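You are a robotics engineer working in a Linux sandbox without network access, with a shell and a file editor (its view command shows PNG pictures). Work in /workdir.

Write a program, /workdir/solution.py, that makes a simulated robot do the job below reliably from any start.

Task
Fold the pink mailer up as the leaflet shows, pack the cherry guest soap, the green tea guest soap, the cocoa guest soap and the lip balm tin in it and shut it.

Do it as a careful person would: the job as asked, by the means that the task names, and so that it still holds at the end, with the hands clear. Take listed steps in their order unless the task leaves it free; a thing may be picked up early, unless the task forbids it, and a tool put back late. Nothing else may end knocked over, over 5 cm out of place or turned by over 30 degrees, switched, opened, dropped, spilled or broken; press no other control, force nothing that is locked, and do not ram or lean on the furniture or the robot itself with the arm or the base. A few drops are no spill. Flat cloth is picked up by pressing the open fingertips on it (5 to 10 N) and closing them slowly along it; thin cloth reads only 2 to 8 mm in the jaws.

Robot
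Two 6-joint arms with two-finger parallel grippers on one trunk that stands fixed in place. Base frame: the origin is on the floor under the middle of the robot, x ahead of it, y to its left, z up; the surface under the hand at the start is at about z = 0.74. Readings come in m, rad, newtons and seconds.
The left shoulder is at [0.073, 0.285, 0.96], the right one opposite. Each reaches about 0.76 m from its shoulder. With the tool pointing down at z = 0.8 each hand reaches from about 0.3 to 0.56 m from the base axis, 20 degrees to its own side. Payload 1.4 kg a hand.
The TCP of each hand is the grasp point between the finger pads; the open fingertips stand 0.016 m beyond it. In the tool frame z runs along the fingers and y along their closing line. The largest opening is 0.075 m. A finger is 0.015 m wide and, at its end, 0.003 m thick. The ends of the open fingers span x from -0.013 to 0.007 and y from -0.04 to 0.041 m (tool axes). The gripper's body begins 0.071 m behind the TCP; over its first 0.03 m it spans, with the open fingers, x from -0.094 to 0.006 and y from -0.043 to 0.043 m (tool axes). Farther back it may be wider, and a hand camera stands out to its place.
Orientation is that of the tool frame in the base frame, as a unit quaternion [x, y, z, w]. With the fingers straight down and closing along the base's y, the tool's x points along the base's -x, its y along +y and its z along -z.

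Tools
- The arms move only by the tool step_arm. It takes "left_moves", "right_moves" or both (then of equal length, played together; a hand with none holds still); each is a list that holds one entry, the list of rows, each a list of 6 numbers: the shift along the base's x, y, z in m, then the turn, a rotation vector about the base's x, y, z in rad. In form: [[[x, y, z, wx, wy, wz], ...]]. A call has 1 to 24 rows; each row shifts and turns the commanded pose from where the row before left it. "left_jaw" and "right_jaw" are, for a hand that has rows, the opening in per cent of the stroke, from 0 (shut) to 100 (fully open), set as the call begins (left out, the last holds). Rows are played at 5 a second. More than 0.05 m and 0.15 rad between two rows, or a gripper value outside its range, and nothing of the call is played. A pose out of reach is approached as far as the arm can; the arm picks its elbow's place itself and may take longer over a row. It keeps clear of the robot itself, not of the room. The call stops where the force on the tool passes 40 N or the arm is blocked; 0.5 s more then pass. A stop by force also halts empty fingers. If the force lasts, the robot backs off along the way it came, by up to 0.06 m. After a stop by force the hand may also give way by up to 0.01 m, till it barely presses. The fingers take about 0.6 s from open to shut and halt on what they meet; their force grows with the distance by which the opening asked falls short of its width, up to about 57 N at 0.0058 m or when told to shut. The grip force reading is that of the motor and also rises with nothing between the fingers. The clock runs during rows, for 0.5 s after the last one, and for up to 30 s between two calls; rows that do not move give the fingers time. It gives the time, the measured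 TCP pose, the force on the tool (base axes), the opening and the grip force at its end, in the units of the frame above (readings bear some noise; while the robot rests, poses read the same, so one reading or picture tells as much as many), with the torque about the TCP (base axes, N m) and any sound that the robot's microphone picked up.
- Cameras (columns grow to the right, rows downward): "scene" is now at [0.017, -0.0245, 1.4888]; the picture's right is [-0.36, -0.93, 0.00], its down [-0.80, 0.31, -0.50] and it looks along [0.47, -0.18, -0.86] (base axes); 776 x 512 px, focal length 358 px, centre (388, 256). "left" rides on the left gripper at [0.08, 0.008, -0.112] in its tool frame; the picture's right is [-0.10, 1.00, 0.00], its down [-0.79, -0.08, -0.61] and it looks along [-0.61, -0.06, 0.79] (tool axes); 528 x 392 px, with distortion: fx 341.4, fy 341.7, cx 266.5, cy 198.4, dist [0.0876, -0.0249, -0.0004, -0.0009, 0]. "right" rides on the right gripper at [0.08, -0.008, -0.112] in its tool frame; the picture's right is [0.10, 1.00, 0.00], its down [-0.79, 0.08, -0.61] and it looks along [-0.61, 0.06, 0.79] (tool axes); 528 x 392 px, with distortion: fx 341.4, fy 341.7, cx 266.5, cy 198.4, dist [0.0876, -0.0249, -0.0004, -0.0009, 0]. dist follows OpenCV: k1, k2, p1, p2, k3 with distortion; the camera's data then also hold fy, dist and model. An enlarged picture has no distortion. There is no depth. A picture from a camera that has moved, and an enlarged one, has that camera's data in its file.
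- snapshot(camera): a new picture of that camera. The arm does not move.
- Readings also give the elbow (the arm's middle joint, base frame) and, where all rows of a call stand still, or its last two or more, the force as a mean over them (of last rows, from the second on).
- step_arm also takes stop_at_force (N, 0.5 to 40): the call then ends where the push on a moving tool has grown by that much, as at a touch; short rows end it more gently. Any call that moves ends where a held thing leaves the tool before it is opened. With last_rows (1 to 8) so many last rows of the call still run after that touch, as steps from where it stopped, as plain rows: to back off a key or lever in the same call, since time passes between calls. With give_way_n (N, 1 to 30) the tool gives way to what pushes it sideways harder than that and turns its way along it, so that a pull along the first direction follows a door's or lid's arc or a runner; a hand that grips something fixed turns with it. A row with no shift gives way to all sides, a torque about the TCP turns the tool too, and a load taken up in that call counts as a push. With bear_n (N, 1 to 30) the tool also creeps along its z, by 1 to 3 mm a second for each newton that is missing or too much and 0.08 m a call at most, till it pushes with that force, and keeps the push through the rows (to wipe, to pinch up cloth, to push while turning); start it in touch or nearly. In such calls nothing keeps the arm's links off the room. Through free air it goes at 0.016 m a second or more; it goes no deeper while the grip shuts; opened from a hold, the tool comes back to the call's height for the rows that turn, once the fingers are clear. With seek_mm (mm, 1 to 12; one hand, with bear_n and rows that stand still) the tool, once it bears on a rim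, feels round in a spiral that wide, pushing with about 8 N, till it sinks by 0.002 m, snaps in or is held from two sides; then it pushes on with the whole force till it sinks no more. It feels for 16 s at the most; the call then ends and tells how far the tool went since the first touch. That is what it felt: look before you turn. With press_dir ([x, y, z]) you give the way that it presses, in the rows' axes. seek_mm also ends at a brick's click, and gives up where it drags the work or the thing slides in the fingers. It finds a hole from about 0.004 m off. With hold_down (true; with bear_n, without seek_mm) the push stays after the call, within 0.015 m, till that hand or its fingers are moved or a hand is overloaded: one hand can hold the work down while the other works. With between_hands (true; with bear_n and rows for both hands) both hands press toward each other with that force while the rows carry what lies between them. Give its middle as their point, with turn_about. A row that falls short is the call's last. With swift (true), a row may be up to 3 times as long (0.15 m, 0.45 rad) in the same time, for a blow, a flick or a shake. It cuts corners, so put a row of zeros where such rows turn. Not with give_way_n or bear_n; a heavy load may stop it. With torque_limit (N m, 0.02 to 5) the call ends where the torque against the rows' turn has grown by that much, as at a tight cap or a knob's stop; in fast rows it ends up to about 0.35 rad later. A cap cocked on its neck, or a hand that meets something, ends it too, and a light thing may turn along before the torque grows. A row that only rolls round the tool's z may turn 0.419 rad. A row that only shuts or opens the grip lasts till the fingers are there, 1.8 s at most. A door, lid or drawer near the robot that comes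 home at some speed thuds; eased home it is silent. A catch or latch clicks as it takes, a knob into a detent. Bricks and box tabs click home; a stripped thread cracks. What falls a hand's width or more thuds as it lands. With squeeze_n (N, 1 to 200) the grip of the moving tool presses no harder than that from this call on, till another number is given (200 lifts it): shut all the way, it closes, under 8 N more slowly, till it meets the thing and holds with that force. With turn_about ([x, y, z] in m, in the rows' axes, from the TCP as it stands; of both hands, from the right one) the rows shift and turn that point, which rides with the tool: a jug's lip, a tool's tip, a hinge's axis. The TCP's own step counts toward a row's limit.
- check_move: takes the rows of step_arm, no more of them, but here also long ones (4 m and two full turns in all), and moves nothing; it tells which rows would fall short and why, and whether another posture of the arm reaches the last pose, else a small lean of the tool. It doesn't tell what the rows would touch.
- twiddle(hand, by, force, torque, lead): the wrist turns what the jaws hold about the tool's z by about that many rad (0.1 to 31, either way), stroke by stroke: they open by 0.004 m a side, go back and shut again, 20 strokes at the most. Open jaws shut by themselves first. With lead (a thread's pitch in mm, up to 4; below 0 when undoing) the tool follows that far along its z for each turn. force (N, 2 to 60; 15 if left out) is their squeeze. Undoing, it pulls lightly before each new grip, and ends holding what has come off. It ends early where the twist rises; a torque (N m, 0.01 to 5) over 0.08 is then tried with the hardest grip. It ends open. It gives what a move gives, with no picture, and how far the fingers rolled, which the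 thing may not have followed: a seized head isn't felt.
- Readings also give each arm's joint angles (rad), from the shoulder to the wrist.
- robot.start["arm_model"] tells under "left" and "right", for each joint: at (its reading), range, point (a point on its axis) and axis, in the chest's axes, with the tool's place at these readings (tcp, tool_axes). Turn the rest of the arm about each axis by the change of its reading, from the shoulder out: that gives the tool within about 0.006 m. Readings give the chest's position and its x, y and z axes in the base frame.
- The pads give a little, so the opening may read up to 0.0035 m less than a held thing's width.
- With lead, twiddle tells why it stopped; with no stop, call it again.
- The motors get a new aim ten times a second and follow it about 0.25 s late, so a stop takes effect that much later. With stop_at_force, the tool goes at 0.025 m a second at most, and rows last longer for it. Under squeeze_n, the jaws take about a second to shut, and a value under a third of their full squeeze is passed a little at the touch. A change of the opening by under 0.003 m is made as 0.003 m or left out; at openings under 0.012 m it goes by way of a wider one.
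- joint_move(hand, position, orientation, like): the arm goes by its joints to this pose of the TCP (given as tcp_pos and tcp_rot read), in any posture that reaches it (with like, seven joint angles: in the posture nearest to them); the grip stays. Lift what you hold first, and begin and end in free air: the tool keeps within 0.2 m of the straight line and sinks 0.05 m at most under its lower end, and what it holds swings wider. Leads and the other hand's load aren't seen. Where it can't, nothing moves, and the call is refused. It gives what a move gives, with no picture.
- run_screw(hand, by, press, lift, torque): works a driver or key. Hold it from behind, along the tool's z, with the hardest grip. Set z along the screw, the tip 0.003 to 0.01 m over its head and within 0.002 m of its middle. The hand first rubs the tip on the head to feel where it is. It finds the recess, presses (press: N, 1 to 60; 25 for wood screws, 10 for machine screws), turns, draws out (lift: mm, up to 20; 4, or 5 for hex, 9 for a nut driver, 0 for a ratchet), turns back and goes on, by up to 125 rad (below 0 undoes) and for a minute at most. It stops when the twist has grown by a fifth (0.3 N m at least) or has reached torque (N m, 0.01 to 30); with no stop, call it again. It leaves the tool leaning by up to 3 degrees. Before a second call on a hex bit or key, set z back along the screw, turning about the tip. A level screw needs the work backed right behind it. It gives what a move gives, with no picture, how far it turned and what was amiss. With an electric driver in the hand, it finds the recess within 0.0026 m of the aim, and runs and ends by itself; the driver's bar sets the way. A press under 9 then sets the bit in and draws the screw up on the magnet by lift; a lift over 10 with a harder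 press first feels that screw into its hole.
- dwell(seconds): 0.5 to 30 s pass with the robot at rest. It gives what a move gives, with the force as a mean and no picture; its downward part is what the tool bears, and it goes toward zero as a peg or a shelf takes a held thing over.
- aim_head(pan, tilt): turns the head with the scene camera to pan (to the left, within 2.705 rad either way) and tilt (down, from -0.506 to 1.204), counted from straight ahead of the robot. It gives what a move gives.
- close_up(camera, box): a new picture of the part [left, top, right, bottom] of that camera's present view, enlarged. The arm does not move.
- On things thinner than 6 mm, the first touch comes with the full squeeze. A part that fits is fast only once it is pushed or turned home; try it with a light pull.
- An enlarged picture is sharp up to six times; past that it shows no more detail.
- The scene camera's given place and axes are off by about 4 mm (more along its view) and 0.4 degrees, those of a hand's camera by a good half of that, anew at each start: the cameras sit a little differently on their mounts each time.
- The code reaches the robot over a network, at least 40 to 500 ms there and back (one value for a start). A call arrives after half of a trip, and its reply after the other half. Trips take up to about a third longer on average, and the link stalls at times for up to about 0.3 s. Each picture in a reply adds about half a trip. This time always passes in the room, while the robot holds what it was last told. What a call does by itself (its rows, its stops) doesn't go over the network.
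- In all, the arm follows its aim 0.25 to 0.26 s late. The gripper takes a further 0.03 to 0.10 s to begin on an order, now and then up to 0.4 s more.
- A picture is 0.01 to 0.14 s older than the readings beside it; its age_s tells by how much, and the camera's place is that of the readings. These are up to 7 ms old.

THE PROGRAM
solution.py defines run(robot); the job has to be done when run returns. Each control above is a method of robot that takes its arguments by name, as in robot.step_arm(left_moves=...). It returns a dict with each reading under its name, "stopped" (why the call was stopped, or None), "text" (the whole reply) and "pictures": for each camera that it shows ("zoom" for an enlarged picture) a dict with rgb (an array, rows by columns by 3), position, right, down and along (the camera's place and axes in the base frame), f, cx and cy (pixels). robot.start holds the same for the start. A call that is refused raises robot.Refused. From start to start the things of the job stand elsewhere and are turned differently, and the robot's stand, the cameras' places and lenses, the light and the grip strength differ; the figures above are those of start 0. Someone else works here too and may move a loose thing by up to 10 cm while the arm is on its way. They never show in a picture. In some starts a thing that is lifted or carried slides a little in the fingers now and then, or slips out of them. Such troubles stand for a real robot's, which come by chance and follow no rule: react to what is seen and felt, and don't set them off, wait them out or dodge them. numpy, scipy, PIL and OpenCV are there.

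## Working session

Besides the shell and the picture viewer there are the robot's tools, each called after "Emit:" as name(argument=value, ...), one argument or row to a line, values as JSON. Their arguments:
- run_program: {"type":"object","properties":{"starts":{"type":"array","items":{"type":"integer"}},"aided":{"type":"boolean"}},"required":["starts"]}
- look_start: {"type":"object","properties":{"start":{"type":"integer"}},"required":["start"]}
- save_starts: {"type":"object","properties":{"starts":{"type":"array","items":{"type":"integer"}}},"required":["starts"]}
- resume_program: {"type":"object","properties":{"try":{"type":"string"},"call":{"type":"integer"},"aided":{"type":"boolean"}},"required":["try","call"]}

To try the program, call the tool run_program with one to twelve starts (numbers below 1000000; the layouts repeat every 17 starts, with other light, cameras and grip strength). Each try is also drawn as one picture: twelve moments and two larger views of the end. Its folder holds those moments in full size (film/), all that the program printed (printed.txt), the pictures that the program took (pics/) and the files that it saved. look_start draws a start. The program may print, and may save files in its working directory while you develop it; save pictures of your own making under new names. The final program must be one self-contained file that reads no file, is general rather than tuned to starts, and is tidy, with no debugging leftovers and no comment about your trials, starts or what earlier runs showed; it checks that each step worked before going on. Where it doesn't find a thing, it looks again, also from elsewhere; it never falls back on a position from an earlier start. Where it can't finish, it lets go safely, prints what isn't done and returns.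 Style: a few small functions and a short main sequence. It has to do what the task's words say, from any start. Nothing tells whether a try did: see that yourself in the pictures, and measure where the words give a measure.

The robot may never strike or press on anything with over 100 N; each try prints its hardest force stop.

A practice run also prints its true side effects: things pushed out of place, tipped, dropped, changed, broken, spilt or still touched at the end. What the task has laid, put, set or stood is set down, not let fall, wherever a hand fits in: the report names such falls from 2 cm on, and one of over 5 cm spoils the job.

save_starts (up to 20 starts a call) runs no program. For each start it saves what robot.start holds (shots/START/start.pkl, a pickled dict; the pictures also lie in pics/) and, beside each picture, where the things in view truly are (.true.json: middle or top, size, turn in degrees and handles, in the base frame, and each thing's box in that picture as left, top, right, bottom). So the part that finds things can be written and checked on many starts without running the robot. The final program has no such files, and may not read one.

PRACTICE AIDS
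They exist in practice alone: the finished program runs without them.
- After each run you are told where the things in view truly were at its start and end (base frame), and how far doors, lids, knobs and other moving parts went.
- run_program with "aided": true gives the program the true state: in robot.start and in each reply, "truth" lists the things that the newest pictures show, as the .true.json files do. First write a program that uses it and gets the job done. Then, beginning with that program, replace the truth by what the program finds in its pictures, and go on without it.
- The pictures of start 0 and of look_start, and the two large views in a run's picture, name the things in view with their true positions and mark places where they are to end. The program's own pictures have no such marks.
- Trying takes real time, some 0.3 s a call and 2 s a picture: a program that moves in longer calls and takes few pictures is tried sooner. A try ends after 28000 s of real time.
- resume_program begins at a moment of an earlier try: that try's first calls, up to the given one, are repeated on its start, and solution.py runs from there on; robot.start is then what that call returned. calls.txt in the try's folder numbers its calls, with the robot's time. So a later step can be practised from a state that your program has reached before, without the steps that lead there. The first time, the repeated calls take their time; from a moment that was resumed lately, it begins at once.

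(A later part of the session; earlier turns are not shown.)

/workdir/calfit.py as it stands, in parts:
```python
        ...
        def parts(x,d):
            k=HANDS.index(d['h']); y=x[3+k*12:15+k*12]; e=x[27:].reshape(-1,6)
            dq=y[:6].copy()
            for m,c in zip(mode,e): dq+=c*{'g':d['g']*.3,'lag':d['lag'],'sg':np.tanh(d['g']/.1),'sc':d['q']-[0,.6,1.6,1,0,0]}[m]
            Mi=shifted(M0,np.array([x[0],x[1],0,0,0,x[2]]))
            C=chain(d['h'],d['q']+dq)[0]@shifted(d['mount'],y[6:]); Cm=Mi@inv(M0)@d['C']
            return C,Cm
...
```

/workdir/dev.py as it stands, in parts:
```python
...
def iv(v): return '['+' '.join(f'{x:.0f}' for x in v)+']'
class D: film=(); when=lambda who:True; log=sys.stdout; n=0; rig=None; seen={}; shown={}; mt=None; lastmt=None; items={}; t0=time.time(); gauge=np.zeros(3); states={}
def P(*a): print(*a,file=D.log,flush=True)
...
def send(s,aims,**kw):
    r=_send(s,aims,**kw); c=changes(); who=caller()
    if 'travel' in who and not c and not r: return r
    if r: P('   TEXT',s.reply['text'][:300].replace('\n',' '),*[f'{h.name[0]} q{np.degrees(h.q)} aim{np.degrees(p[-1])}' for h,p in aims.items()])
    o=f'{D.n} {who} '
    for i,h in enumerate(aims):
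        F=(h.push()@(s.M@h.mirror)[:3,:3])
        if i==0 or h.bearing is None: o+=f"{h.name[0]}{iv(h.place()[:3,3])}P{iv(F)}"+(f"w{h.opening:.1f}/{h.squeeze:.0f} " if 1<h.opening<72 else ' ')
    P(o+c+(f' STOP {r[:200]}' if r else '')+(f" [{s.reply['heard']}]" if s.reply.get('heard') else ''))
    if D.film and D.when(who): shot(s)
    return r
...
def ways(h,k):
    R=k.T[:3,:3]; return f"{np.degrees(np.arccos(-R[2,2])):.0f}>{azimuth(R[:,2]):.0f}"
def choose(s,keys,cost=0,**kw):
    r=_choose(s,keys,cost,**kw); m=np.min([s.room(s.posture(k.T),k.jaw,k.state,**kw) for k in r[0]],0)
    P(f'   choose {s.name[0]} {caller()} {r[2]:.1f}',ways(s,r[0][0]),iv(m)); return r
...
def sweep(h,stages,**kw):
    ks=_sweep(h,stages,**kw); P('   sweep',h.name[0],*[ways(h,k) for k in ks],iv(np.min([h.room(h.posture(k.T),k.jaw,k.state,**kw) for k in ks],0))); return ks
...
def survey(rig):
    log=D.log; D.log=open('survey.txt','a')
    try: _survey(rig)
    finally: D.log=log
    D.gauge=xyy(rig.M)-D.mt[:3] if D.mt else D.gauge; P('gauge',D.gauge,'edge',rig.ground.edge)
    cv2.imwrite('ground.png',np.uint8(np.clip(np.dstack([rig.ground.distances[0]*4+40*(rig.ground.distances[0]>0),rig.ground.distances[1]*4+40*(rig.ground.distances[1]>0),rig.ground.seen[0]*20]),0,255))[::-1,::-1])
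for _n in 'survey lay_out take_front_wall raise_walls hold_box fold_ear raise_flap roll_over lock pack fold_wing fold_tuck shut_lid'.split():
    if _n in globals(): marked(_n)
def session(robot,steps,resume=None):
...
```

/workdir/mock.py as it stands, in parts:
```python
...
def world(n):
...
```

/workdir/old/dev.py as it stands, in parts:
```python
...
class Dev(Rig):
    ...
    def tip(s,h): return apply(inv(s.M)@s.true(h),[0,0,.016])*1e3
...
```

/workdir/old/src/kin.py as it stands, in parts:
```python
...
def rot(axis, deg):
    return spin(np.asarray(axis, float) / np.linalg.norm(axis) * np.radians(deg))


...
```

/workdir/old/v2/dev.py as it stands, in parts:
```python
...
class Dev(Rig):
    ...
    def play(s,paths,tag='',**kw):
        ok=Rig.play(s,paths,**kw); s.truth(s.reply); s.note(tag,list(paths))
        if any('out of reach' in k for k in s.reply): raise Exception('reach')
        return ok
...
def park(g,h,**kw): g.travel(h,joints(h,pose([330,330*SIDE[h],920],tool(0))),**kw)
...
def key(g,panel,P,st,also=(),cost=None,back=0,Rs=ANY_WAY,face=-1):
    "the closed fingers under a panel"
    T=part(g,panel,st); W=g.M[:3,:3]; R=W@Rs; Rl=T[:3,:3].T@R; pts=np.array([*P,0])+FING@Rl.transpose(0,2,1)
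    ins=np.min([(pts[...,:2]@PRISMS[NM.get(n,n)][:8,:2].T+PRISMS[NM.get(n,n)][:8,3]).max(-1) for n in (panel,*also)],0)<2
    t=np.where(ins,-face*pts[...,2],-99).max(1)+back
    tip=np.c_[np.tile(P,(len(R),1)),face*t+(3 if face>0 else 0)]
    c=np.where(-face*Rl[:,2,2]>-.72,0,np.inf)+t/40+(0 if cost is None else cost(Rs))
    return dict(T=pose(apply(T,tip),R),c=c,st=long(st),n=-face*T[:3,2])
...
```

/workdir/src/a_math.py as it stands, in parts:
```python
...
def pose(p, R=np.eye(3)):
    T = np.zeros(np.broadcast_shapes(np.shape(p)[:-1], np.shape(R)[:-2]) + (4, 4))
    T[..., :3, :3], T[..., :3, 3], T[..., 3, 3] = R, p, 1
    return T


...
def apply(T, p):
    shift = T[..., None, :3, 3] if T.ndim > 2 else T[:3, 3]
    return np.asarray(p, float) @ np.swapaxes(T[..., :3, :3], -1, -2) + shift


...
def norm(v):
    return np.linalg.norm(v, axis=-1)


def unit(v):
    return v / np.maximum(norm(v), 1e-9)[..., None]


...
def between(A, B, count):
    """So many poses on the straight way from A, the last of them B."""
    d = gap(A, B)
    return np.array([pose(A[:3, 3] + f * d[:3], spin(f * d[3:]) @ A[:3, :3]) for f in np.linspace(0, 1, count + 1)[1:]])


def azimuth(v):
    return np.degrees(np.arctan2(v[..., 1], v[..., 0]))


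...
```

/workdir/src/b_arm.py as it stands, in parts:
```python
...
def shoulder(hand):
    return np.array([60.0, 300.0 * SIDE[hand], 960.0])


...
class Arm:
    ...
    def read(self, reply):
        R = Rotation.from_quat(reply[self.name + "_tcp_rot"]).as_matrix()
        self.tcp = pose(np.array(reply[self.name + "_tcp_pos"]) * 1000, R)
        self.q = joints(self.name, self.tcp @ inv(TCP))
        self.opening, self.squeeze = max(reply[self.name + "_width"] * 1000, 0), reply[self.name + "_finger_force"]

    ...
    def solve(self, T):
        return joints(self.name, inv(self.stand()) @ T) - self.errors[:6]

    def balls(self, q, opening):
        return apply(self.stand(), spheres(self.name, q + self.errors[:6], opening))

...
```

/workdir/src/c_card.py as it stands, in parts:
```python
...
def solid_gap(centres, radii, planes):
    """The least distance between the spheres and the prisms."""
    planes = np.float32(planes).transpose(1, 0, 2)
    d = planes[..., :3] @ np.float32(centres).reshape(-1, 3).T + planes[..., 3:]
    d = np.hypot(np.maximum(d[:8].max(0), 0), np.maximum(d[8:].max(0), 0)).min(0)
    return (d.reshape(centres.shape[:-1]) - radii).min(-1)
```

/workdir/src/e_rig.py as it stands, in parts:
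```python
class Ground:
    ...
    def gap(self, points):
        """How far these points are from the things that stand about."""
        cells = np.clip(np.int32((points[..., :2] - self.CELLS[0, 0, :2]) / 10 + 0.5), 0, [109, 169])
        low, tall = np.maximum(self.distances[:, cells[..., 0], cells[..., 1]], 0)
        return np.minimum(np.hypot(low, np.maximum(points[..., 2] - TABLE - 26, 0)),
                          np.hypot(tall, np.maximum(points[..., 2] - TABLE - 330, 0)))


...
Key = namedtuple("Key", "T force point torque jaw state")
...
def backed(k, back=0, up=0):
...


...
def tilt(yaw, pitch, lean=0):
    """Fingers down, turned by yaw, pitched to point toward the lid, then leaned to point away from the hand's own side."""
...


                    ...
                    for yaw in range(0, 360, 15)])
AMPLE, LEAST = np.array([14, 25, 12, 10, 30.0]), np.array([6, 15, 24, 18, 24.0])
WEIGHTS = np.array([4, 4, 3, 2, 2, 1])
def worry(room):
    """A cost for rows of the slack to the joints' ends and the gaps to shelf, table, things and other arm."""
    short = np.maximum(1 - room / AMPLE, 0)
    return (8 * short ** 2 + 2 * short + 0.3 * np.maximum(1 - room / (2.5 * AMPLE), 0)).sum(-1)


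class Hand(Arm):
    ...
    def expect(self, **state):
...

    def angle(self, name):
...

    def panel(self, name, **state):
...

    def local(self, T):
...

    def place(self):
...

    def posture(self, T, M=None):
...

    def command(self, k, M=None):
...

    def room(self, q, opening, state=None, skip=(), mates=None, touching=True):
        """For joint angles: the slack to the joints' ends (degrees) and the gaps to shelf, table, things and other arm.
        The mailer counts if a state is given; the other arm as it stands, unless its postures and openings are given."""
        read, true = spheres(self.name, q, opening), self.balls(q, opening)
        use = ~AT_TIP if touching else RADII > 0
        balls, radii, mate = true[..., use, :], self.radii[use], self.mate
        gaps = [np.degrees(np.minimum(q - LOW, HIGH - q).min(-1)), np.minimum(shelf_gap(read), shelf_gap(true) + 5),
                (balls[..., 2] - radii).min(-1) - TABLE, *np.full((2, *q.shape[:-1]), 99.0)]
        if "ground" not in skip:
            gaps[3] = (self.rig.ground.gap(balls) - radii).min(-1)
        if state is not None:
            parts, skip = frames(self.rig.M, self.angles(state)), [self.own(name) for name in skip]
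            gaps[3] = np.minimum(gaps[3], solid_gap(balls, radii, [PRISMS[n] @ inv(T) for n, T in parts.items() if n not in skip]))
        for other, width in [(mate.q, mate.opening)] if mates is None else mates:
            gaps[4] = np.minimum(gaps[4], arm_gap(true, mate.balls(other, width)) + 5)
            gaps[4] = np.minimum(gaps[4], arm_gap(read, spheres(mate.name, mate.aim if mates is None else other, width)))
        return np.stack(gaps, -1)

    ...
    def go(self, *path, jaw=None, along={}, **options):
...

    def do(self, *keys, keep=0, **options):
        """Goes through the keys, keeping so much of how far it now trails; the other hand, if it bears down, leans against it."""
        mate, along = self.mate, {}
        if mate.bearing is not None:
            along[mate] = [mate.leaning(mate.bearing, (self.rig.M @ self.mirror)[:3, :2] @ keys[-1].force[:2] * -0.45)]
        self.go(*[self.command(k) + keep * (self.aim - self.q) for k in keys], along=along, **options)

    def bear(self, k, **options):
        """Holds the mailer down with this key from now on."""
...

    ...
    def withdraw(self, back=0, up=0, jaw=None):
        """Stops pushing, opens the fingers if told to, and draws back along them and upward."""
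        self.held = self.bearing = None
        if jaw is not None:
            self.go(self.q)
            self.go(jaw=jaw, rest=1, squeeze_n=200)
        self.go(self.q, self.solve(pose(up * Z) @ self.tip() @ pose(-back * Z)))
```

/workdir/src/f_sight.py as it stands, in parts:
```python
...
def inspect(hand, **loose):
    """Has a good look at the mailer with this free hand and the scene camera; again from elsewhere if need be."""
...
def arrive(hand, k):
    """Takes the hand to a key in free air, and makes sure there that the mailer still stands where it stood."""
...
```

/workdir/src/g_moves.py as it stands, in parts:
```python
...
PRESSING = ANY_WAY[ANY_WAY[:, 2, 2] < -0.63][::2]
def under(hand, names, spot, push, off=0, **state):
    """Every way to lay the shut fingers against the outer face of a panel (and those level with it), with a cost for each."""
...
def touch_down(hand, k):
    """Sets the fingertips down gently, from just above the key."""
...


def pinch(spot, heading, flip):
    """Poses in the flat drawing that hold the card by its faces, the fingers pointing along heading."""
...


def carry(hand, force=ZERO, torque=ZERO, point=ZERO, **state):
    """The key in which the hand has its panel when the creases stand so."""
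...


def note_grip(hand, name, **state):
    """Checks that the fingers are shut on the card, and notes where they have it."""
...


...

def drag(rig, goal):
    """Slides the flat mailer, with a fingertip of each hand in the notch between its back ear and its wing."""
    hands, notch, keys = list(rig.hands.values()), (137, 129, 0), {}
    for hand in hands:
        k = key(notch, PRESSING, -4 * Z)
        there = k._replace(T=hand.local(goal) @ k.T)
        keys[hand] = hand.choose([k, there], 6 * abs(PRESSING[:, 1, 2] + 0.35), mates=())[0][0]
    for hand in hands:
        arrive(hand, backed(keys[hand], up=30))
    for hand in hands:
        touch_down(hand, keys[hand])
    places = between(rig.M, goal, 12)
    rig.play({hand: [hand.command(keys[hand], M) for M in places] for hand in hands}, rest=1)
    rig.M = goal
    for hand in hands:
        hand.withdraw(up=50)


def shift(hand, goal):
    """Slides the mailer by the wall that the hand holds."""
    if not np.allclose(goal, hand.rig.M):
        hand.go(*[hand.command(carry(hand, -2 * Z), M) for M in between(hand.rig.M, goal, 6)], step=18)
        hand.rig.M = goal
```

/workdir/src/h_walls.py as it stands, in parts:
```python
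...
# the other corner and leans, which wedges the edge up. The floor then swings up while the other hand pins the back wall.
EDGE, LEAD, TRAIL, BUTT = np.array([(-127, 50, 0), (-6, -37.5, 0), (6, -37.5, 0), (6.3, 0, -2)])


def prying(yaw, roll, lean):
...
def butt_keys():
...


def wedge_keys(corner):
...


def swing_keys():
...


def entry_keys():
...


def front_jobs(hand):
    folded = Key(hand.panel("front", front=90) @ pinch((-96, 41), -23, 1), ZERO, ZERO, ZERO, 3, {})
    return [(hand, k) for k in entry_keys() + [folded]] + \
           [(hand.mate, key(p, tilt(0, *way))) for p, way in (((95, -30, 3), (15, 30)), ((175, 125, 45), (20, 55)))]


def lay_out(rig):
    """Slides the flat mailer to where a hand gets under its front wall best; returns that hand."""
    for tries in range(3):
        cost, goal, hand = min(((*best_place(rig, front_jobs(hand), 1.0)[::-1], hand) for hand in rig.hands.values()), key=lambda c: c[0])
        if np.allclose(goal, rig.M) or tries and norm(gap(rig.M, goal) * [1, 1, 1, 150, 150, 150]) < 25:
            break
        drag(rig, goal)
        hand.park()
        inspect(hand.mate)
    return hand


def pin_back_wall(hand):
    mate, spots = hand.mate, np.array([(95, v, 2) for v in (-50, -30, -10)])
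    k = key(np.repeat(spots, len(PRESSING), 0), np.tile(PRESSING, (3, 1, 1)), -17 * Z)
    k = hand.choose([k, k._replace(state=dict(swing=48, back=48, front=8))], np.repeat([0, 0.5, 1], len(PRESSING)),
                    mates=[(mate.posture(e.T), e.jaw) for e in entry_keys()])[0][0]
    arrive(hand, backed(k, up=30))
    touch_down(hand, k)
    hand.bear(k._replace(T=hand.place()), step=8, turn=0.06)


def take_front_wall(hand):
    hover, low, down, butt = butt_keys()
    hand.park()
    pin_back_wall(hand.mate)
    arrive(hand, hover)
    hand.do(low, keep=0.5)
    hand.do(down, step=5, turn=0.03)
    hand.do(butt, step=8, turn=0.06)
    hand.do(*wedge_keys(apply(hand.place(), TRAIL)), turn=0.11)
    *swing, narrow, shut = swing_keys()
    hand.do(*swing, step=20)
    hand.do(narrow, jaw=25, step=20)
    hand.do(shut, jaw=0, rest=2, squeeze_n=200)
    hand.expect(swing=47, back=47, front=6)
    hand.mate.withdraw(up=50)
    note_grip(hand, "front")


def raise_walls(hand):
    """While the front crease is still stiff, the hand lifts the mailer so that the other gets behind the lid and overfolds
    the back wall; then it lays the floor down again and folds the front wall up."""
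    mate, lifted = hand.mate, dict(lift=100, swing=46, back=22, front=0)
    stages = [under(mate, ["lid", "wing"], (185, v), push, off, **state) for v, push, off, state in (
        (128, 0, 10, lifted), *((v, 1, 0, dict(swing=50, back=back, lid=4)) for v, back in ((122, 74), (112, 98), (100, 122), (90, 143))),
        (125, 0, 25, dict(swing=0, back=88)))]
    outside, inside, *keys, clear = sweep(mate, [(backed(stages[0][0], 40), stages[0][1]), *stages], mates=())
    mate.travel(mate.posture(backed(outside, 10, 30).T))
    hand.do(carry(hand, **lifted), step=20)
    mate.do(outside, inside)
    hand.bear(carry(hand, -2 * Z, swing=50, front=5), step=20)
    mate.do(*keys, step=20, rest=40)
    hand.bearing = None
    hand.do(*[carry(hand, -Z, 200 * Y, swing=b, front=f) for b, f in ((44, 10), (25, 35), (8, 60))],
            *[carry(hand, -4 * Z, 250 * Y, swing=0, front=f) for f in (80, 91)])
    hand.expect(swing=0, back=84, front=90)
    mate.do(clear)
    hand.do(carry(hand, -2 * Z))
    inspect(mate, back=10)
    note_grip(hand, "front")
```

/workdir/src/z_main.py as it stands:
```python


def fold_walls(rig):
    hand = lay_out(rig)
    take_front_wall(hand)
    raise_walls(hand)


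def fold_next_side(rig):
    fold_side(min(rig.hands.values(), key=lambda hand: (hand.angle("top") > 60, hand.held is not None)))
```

View /workdir/pics/m.png

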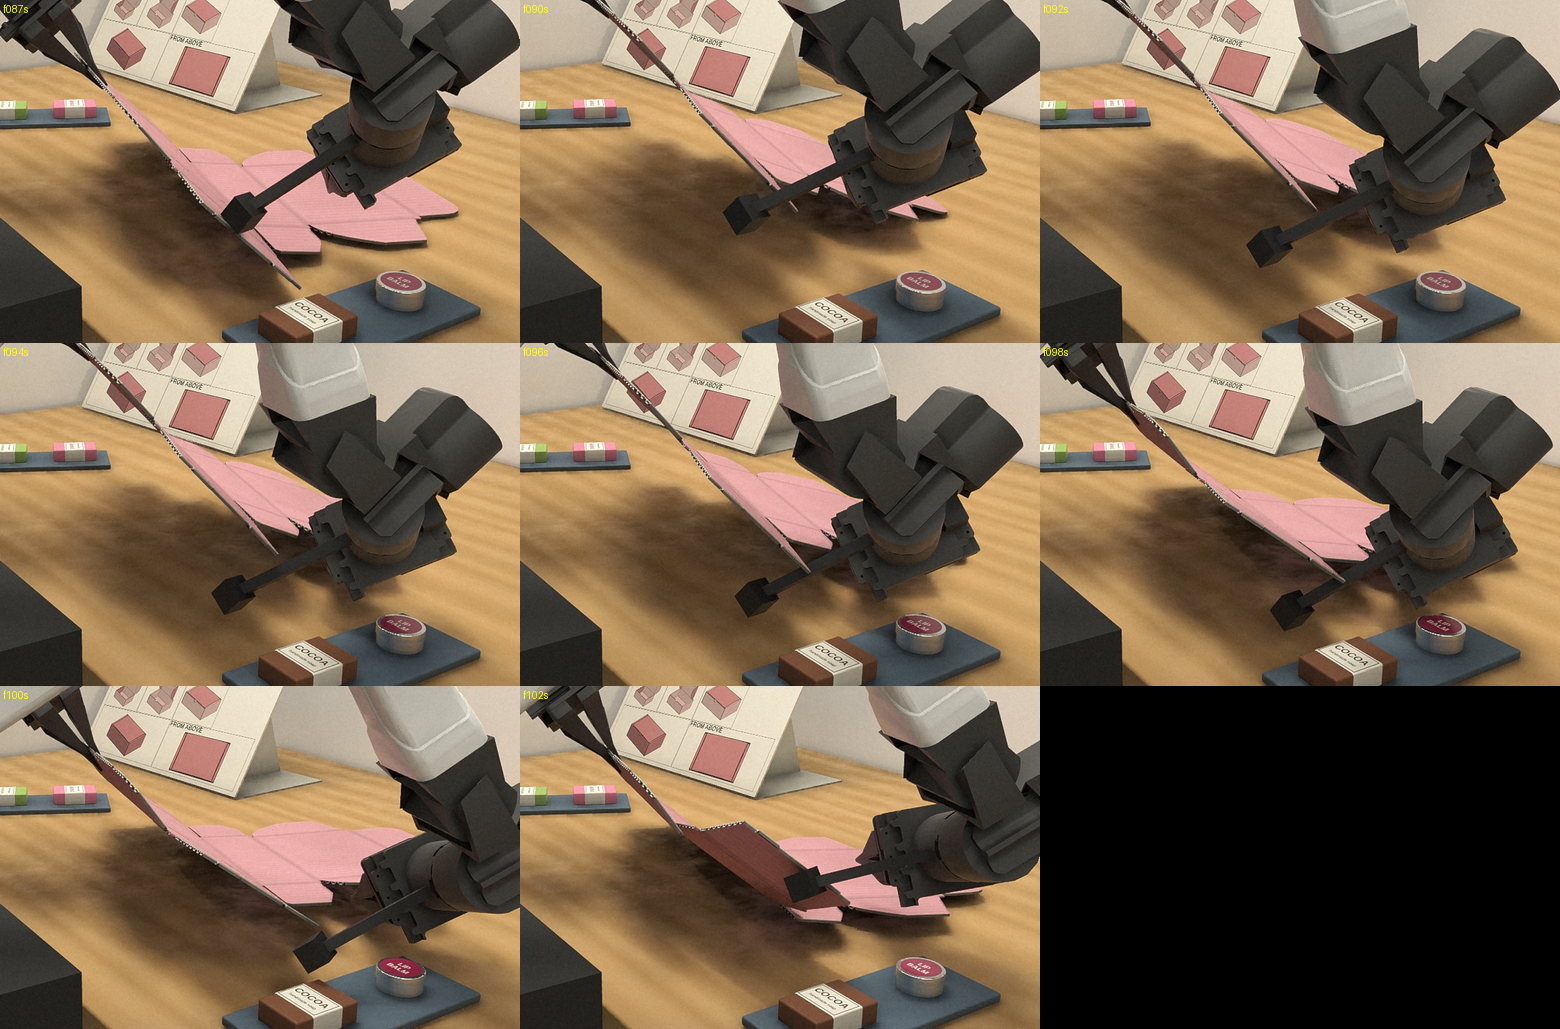

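```bash
cd /workdir
python3 - <<'E'
p='src/g_moves.py'; s=open(p).read()
a=s.index('def drag('); b=s.index('def shift(')
s=s[:a]+'''def drag(rig, goal):
    """Slides the flat mailer, with a fingertip of each hand pressed on it."""
    hands, keys = list(rig.hands.values()), {}
    for hand in hands:
        k = key((30, 125, 2), PRESSING, -4 * Z)
        there = k._replace(T=hand.local(goal) @ k.T)
        keys[hand] = hand.choose([k, there], 4 * abs(PRESSING[:, 1, 2] + 0.2), mates=())[0][0]
    for hand in hands:
        arrive(hand, backed(keys[hand], up=30))
    for hand in hands:
        touch_down(hand, keys[hand])
    for hand, k in keys.items():
        keys[hand] = k._replace(T=hand.place(), force=k.force + 2 * unit(apply(hand.local(goal), k.T[:3, 3]) - k.T[:3, 3]))
    rig.play({hand: [hand.command(k, M) for M in between(rig.M, goal, 8)] for hand, k in keys.items()}, rest=1)
    rig.M = goal
    for hand in hands:
        hand.withdraw(up=50)


'''+s[b:]
open(p,'w').write(s)
p='src/h_walls.py'; s=open(p).read()
a=s.index('def pin_back_wall(')
s=s[:a]+'''def pin_back_wall(hand):
    mate, spots = hand.mate, np.array([(98, v, 2) for v in (-50, -30, -10)])
    k = key(np.repeat(spots, len(PRESSING), 0), np.tile(PRESSING, (3, 1, 1)), [-3, 0, -15])
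    k = hand.choose([k, k._replace(state=SWUNG)], np.repeat([0, 0.5, 1], len(PRESSING)),
                    mates=[(mate.posture(e.T), e.jaw) for e in entry_keys()])[0][0]
    arrive(hand, backed(k, up=30))
    touch_down(hand, k)
    hand.bear(k._replace(T=hand.place(), force=-14 * Z), step=8, turn=0.06)


def take_front_wall(hand):
    hover, low, down, butt = butt_keys()
    hand.park()
    pin_back_wall(hand.mate)
    arrive(hand, hover)
    hand.do(low, keep=0.5)
    hand.do(down, step=5, turn=0.03)
    hand.do(butt, step=8, turn=0.06)
    hand.do(*wedge_keys(apply(hand.place(), TRAIL)), turn=0.11)
    *swing, narrow, shut = swing_keys()
    hand.do(*swing, step=20)
    hand.do(narrow, jaw=25, step=20)
    hand.do(shut, jaw=0, rest=2, squeeze_n=200)
    hand.expect(swing=47, back=47, front=6)
    note_grip(hand, "front")


def break_back_crease(hand):
    """Swings the floor further up while the other hand pins the back wall, then lays it down with the front wall half up."""
    hand.do(*[carry(hand, rot(Y, b) @ [1, 0, 1], swing=b, front=SWUNG["front"]) for b in (60, SWUNG["swing"])], step=20, rest=10)
    hand.mate.withdraw(up=60)
    hand.expect(**SWUNG)
    hand.mate.park()
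    hand.do(*[carry(hand, -Z, 150 * Y, swing=b, front=f) for b, f in ((55, 8), (35, 22), (15, 38))])
    hand.bear(carry(hand, -6 * Z, 200 * Y, swing=0, front=48), step=15)
    hand.expect(swing=0, back=33, front=48)


def raise_back_wall(hand):
    """Pushes the lid from behind until the back wall is overfolded, and waits for its crease to set."""
    inspect(hand, back=8)
    first = hand.angle("back")
    stages = [under(hand, ["lid", "wing"], spot, push, off, back=back, lid=0 if off else 5) for spot, push, off, back in (
        ((175, 112), 0, 10, first), ((172, 108), 1, 0, 52), ((168, 100), 2, 0, 75), ((162, 88), 2, 0, 98), ((156, 75), 2, 0, 120),
        ((152, 68), 3, 0, 142), ((160, 80), 0, 10, 110), ((170, 100), 0, 25, 84))]
    outside, *keys, returning, clear = sweep(hand, [(backed(stages[0][0], 50), stages[0][1]), *stages])
    arrive(hand, outside)
    hand.do(*keys, step=20, rest=45)
    hand.do(returning, clear)
    hand.expect(back=84, lid=0)


def raise_front_wall(hand):
    hand.bearing = None
    hand.do(*[carry(hand, -4 * Z, 250 * Y, front=f) for f in (65, 80, 91)])
    hand.expect(front=90)
    hand.do(carry(hand, -2 * Z))
    inspect(hand.mate, back=10)
    note_grip(hand, "front")
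'''
s=s.replace('''(6.3, 0, -2)])
''','''(6.3, 0, -2)])
SWUNG = dict(swing=72, back=72, front=4)
''')
s=s.replace("((175, 125, 45), (20, 55))","((150, 110, 50), (20, 55))")
open(p,'w').write(s)
p='src/z_main.py'; s=open(p).read()
s=s.replace("    raise_walls(hand)\n","    break_back_crease(hand)\n    raise_back_wall(hand.mate)\n    raise_front_wall(hand)\n")
open(p,'w').write(s)
p='dev.py'; s=open(p).read()
s=s.replace("take_front_wall raise_walls","take_front_wall break_back_crease raise_back_wall raise_front_wall")
s=s.replace("""    if D.film and D.when""","""    lag=max(abs(h.aim-h.q).max() for h in s.hands.values())
    if lag>0.16: P(f'   LAG {lag:.2f}')
    if D.film and D.when""")
open(p,'w').write(s)
E
sed -i 's/^    rig.reply\[.clock.\]+=.8//' mock.py; python3 mock.py 14 | cut -c1-200 | head -30;  python3 mock.py 0 1 2 3 5 6 9 12 15 2>&1 | grep -v place | cut -c1-200
```

```text
##### 14
   place l [412 -109 -19] -> [427 -94 -19] 1.3 [33 61 21 102] [42 205 28 46] rim 25
   place r [412 -109 -19] -> [442 -64 17] 1.9 [15 64 21 63] [35 227 28 42] rim 23
   choose l lay_out/drag 0.1 20>-40 [36 198 33 30 99]
   choose r lay_out/drag 0.1 20>-140 [39 213 32 29 99]
   place l [427 -94 -19] -> [427 -94 -19] 0.1 [33 61 21 102] [42 205 28 46] rim 25
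   place r [427 -94 -19] -> [442 -64 17] 1.9 [15 64 21 63] [35 227 28 42] rim 23
   choose r take_front_wall/pin_back_wall 0.0 30>-100 [36 269 31 25 74]
   sweep r 60>-80 60>-80 60>-100 40>-120 40>-120 40>-120 30>-140 30>-120 30>-100 [11 209 29 3 99]
   ! tight right fold_walls/raise_back_wall [11 215 22 0 99]
   place r [427 -94 -19] -> [442 -94 -13] 3.0 [35 65 26 19] [52 178 60 107] rim 25
   sweep r 40>-80 30>-80 30>-80 30>-80 30>-80 40>-100 40>-100 [28 83 25 10 72]
   sweep r 30>-80 30>-80 30>-80 30>-80 30>-60 40>-60 50>-60 [34 162 34 10 62]
   choose r hold_box/take 0.0 35>-89 [46 150 65 30 99]
   place l [442 -94 -13] -> [442 -94 -13] 0.3 [36 146 26 19] [38 148 64 83] rim 45
   sweep l 50>-60 50>-60 50>-60 50>-60 50>-60 50>-60 60>-80 [33 108 36 10 98]
   sweep l 60>-60 60>-60 60>-60 60>-60 60>-60 60>-60 60>-60 [37 191 26 10 97]
   sim 249 cpu 6.9
##### 0
   ! leaned out of range break_back_crease/command [127.2  47.5 -28.8   4.6  75.6  61.6]
FAILED the left hand does not reach there <module> fold_walls g break_back_crease do go play rows require
   sim 48 cpu 1.8
##### 1
   ! tight left fold_walls/raise_back_wall [12 239 23 -3 99]
   sim 227 cpu 5.4
##### 2
   sim 250 cpu 6.4
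##### 3
   ! leaned out of range break_back_crease/command [124.1  54.4  -1.3  25.5  76.1  62.6]
   ! tight left fold_walls/break_back_crease [-1 144 141 178 8]
   ! tight right fold_walls/break_back_crease [45 263 31 144 8]
   ! tight right break_back_crease/withdraw [37 263 31 144 4]
   sim 251 cpu 6.7
##### 5
   ! tight right break_back_crease/withdraw [30 268 33 185 9]
   sim 255 cpu 7.0
##### 6
   ! leaned out of range break_back_crease/command [ 126.3   46.9 -111.4  -77.5   75.1   60.4]
FAILED the left hand does not reach there <module> fold_walls g break_back_crease do go play rows require
   sim 48 cpu 1.6
##### 9
   ! tight left arrive/travel [3 241 61 99 99]
FAILED the left hand does not reach there <module> fold_walls g break_back_crease withdraw go play rows require
   sim 51 cpu 1.4
##### 12
   sim 249 cpu 6.8
##### 15
   sim 249 cpu 5.8
```

```bash
cd /workdir && python3 - <<'E'
p='src/e_rig.py'; s=open(p).read()
s=s.replace('''        """For joint angles: the slack to the joints' ends (degrees) and the gaps to shelf, table, things and other arm.''','''        """For joint angles: the slack to the joints' ends (degrees) and the gaps to shelf, laid table, mailer and other arm.''')
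s=s.replace('''            gaps[3] = (self.rig.ground.gap(balls) - radii).min(-1)''','''            gaps[2] = np.minimum(gaps[2], (self.rig.ground.gap(balls) - radii).min(-1))''')
s=s.replace('''gaps[3] = np.minimum(gaps[3], solid_gap(balls, radii, [PRISMS[n] @ inv(T) for n, T in parts.items() if n not in skip]))''','''gaps[3] = solid_gap(balls, radii, [PRISMS[n] @ inv(T) for n, T in parts.items() if n not in skip])''')
s=s.replace("gaps to shelf, table, things and other arm.","gaps to shelf, laid table, mailer and other arm.")
s=s.replace("AMPLE, LEAST = np.array([14, 25, 12, 10, 30.0]), np.array([6, 15, 24, 18, 24.0])","AMPLE, LEAST = np.array([14, 25, 16, 10, 30.0]), np.array([6, 15, 22, 18, 24.0])")
s=s.replace('''        self.go(self.q, self.solve(pose(up * Z) @ self.tip() @ pose(-back * Z)))''','''        T = pose(up * Z) @ self.tip() @ pose(-back * Z)
        q = self.solve(pose(np.outer([0, 0.02, 0.05, 0.1], shoulder(self.name) - T[:3, 3])) @ T)
        self.go(self.q, np.clip(q[np.argmax(q[:, 2] > LOW[2] + 0.1)], LOW, HIGH))''')
open(p,'w').write(s)
p='src/h_walls.py'; s=open(p).read()
s=s.replace("SWUNG = dict(swing=72, back=72, front=4)","SWUNG = dict(swing=72, back=72, front=-3)")
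a=s.index("def front_jobs"); b=s.index("def lay_out")
s=s[:a]+'''def front_jobs(hand):
    held = [Key(hand.panel("front", **state) @ pinch((-96, 41), -23, 1), ZERO, ZERO, ZERO, 3, {})
            for state in (SWUNG, dict(front=48), dict(front=90))]
    return [(hand, k) for k in entry_keys() + held] + \\
           [(hand.mate, key(p, tilt(0, *way))) for p, way in (((98, -40, 3), (8, 32)), ((150, 110, 50), (15, 55)))]


'''+s[b:]
open(p,'w').write(s)
E
grep -n "> \[0, 45, 90" src/f_sight.py; python3 mock.py 0 1 2 3 4 5 6 7 8 9 10 11 12 13 14 15 16 2>&1 | awk '/place/{n++; if(n>2)next} /####/{n=0} {print}' | cut -c1-150
```

```text
33:    return q[(hand.room(q, 75, {}, touching=False) > [0, 45, 90, 45, 50]).all(1) & (hand.balls(q, 75)[..., 0].max(1) < 560)]
##### 0
   place l [461 -183 -6] -> [446 -168 -12] 1.5 [19 69 21 99] [33 255 28 99] rim 25
   place r [461 -183 -6] -> [401 -153 18] 20.2 [3 16 21 99] [9 189 28 99] rim 5
   sim 248 cpu 6.6
##### 1
   place l [461 47 22] -> [446 17 -20] 2.0 [21 72 21 99] [35 227 28 99] rim 35
   place r [461 47 22] -> [461 47 22] 0.3 [32 86 21 99] [41 235 28 99] rim 45
   sim 227 cpu 5.7
##### 2
   place l [305 -45 -18] -> [395 -75 -36] 1.9 [28 62 21 99] [35 122 28 99] rim 25
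   place r [305 -45 -18] -> [395 -15 18] 3.8 [10 28 21 99] [48 183 28 99] rim 23
   sim 253 cpu 7.0
##### 3
   place l [432 -198 16] -> [417 -183 -8] 1.9 [23 38 21 99] [32 227 28 99] rim 17
   place r [432 -198 16] -> [432 -93 16] 23.1 [11 47 21 99] [13 227 28 99] rim 0
   ! tight left fold_walls/break_back_crease [28 143 145 99 8]
   ! tight right break_back_crease/withdraw [32 266 31 99 4]
   sim 249 cpu 6.9
##### 4
   place l [362 -65 -26] -> [407 -80 -32] 1.6 [29 65 21 99] [44 147 28 99] rim 25
   place r [362 -65 -26] -> [437 -80 16] 8.4 [12 54 21 99] [15 232 28 99] rim 31
   sim 247 cpu 6.4
##### 5
   place l [294 -122 0] -> [384 -137 -36] 2.1 [36 51 21 99] [40 111 28 99] rim 57
   place r [294 -122 0] -> [414 -122 18] 6.6 [7 30 21 99] [17 202 22 99] rim 9
   sim 246 cpu 7.1
##### 6
   place l [466 -187 -2] -> [436 -187 -8] 1.8 [14 54 21 99] [29 246 28 99] rim 25
   place r [466 -187 -2] -> [421 -112 16] 25.6 [8 34 21 99] [12 216 28 99] rim 0
   ! tight right fold_walls/raise_back_wall [15 249 -7 99 99]
   sim 250 cpu 6.4
##### 7
   place l [300 -36 -20] -> [405 -51 -32] 2.0 [25 63 21 99] [42 145 28 99] rim 45
   place r [300 -36 -20] -> [420 -21 22] 2.4 [16 59 21 99] [48 194 28 99] rim 17
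   sim 251 cpu 7.0
##### 8
   place l [317 -68 5] -> [422 -98 -19] 2.0 [33 56 21 99] [39 206 28 99] rim 23
   place r [317 -68 5] -> [422 -98 23] 2.7 [12 53 21 99] [30 192 28 99] rim 17
   sim 247 cpu 6.8
##### 9
   place l [384 -77 22] -> [414 -92 -2] 1.8 [37 26 21 99] [34 227 28 99] rim 15
   place r [384 -77 22] -> [429 -92 22] 1.9 [13 59 21 99] [26 203 28 99] rim 17
   ! tight right fold_walls/raise_back_wall [18 246 2 99 99]
   sim 245 cpu 6.4
##### 10
   place l [471 -100 -24] -> [471 -100 -24] 0.3 [28 99 21 99] [41 238 28 99] rim 31
   place r [471 -100 -24] -> [411 -130 18] 9.3 [6 26 21 99] [15 199 28 99] rim 35
   ! tight right fold_walls/raise_back_wall [10 245 -2 99 99]
   sim 227 cpu 5.1
##### 11
   place l [396 -42 -25] -> [396 -42 -25] 0.5 [19 40 21 99] [46 160 28 99] rim 25
   place r [396 -42 -25] -> [426 -27 17] 2.1 [14 57 21 99] [38 217 28 99] rim 25
   sim 224 cpu 6.1
##### 12
   place l [326 39 -43] -> [401 24 -31] 1.9 [16 57 21 99] [40 144 28 99] rim 47
   place r [326 39 -43] -> [416 -21 -7] 7.9 [19 18 21 99] [8 233 18 99] rim 9
   sim 251 cpu 6.7
##### 13
   place l [373 -160 4] -> [418 -160 -8] 1.7 [35 39 21 99] [33 228 28 99] rim 39
   place r [373 -160 4] -> [418 -130 22] 12.9 [4 44 21 99] [18 192 28 99] rim 5
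   ! tight right break_back_crease/withdraw [33 267 31 99 10]
   sim 247 cpu 6.8
##### 14
   place l [412 -109 -19] -> [427 -94 -19] 1.4 [33 61 21 99] [39 211 28 99] rim 25
   place r [412 -109 -19] -> [427 -79 23] 2.1 [14 62 21 99] [33 197 28 99] rim 35
   sim 244 cpu 6.2
##### 15
   place l [446 -94 28] -> [446 -94 -8] 1.8 [38 63 21 99] [35 256 28 99] rim 25
   place r [446 -94 28] -> [431 -79 22] 1.6 [15 64 21 99] [29 205 28 99] rim 35
   sim 250 cpu 6.2
##### 16
   place l [442 -138 -4] -> [442 -138 -4] 0.4 [35 52 21 99] [27 254 28 99] rim 25
   place r [442 -138 -4] -> [427 -123 20] 4.1 [10 48 21 99] [11 208 28 99] rim 25
   ! tight right fold_walls/raise_back_wall [18 256 0 99 99]
   sim 226 cpu 5.5
```

```bash
cd /workdir && cat > t.py <<'E'
import sys
sys.argv=['x']; __name__='m'; exec(open('/workdir/mock.py').read())
_s=sweep
def sweep(h,stages,**kw):
    ks=_s(h,stages,**kw)
    for k in ks:
        q=h.posture(k.T); b=h.balls(q,0); g=np.minimum(b[:,2]-TABLE,h.rig.ground.gap(b))-RADII; i=np.argmin(np.where(AT_TIP,99,g))
        P(iv(k.T[:3,3]),ways(h,k),'xaz',iv([azimuth(k.T[:3,0]),np.degrees(np.arcsin(k.T[2,0]))]),iv(np.degrees(q)),iv(h.room(q,0,k.state)),BALLS[i],iv(apply(h.mirror@inv(h.rig.M),b[i])))
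    return ks
for n in (10,14):
    rig=world(n)
    for h in rig.hands.values(): h.park()
    fold_walls(rig)
E
python3 t.py | cut -c1-200
```

```text
   place l [471 -100 -24] -> [471 -100 -24] 0.3 [28 99 21 99] [41 238 28 99] rim 31
   place r [471 -100 -24] -> [411 -130 18] 9.3 [6 26 21 99] [15 199 28 99] rim 35
   choose r take_front_wall/pin_back_wall 0.3 30>-100 [16 277 31 25 65]
   sweep r 60>-80 60>-80 60>-100 40>-120 40>-120 40>-120 30>-140 30>-120 30>-100 [10 243 16 3 99]
[173 155 51] 60>-80 xaz [-167 4] [-20 60 79 19 -57 31] [31 251 28 34 99] [   6.  -82.  -30. -101.   15.    0.] [232 273 69]
[181 112 26] 60>-80 xaz [-167 4] [-15 65 76 10 -55 39] [33 262 16 6 99] [   6.  -82.  -30. -101.   15.    0.] [240 230 44]
[143 108 79] 60>-100 xaz [-136 54] [-16 68 61 54 -60 66] [28 272 20 3 99] [   6.  -84.    0. -111.   20.    0.] [195 237 66]
[95 100 101] 40>-120 xaz [-139 38] [-9 65 50 78 -38 56] [10 275 91 5 99] [  6. -85. -12. -79.  13.  -1.] [162 195 107]
[54 88 100] 40>-120 xaz [-157 34] [-6 56 67 67 -39 45] [21 267 96 17 99] [  6. -85. -12. -79.  13.  -1.] [138 169 109]
[21 75 83] 40>-120 xaz [-173 27] [-2 51 78 57 -40 35] [31 245 87 25 99] [  6. -85. -12. -79.  13.  -1.] [117 139 100]
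[-5 68 57] 30>-140 xaz [-168 27] [4 55 73 64 -28 41] [24 243 70 31 99] [  6. -30.  -3. -40.   7.  -1.] [36 89 77]
[47 80 98] 30>-120 xaz [-169 21] [-1 52 68 64 -30 37] [24 266 114 26 99] [ 6.  0.  1. -5.  5.  1.] [49 81 102]
[110 100 103] 30>-100 xaz [-168 12] [-6 54 62 60 -30 34] [28 270 123 25 99] [ 6.  0.  1. -5.  5.  1.] [111 102 108]
   ! tight right fold_walls/raise_back_wall [10 245 -2 99 99]
   place l [412 -109 -19] -> [427 -94 -19] 1.4 [33 61 21 99] [39 211 28 99] rim 25
   place r [412 -109 -19] -> [427 -79 23] 2.1 [14 62 21 99] [33 197 28 99] rim 35
   choose l lay_out/drag 0.1 20>-40 [37 222 33 30 99]
   choose r lay_out/drag 0.1 20>-40 [48 96 33 30 99]
   place l [427 -94 -19] -> [427 -94 -19] 0.3 [33 61 21 99] [39 211 28 99] rim 25
   place r [427 -94 -19] -> [427 -64 23] 2.1 [15 66 21 99] [37 197 28 99] rim 27
   choose r take_front_wall/pin_back_wall 0.1 30>-100 [36 269 31 25 74]
   sweep r 70>-80 60>-80 60>-100 40>-120 40>-120 40>-120 30>-140 30>-120 30>-100 [11 209 12 2 99]
[166 158 53] 70>-80 xaz [-173 -9] [-21 58 87 14 -69 12] [19 213 20 41 99] [   6.  -10.  -30. -100.   15.    0.] [163 263 61]
[181 112 26] 60>-80 xaz [-175 -9] [-14 61 81 13 -57 19] [31 246 12 5 99] [   6.  -10.  -30. -100.   15.    0.] [178 214 51]
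[142 108 80] 60>-100 xaz [-154 45] [-14 67 62 60 -60 44] [28 271 16 2 99] [   6.  -82.  -30. -101.   15.    0.] [186 232 57]
[95 100 101] 40>-120 xaz [-157 34] [-7 61 56 77 -38 37] [11 273 80 6 99] [  6. -85. -12. -79.  13.  -1.] [179 181 111]
[55 88 100] 40>-120 xaz [-173 27] [-3 52 73 67 -38 26] [21 248 95 18 99] [   6.  -82.  -30. -101.   15.    0.] [149 178 126]
[21 75 83] 40>-120 xaz [-173 27] [-1 47 87 56 -39 30] [32 215 87 25 99] [  6. -85. -12. -79.  13.  -1.] [117 139 100]
[-5 68 57] 30>-140 xaz [-168 27] [6 50 84 60 -27 37] [28 209 70 31 99] [  6. -30.  -3. -40.   7.  -1.] [36 89 77]
[47 80 98] 30>-120 xaz [-169 21] [1 46 78 61 -29 33] [27 241 114 26 99] [ 6.  0.  1. -5.  5.  1.] [49 81 102]
[110 100 103] 30>-100 xaz [-168 12] [-4 48 72 57 -30 30] [31 262 121 25 99] [ 6.  0.  1. -5.  5.  1.] [111 102 108]
```

```bash
cd /workdir && python3 - <<'E'
p='src/e_rig.py'; s=open(p).read()
s=s.replace('''        self.go(*[self.command(k) + keep''','''        keys = [keys[0], *(b._replace(T=T) for a, b in zip(keys, keys[1:])
                           for T in between(a.T, b.T, int(norm(gap(a.T, b.T)[3:]) / 0.3) + 1))]
        self.go(*[self.command(k) + keep''')
open(p,'w').write(s)
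E
python3 mock.py 6 9 10 16 2>&1 | grep -v place | cut -c1-150
cat > solution.py <<'E'
exec(open('/workdir/dev.py').read())
def steps(rig):
    survey(rig); D.film=['scene']; D.when=lambda who:'back_crease' in who or 'raise_' in who
    fold_walls(rig); fold_next_side(rig); fold_next_side(rig)
def run(robot): session(robot, steps)
E
```

```text
##### 6
   ! tight right fold_walls/raise_back_wall [15 249 2 99 99]
   sim 251 cpu 7.0
##### 9
   sim 246 cpu 6.9
##### 10
   sim 229 cpu 5.4
##### 16
   ! tight right fold_walls/raise_back_wall [21 256 2 99 99]
   sim 228 cpu 6.2
```

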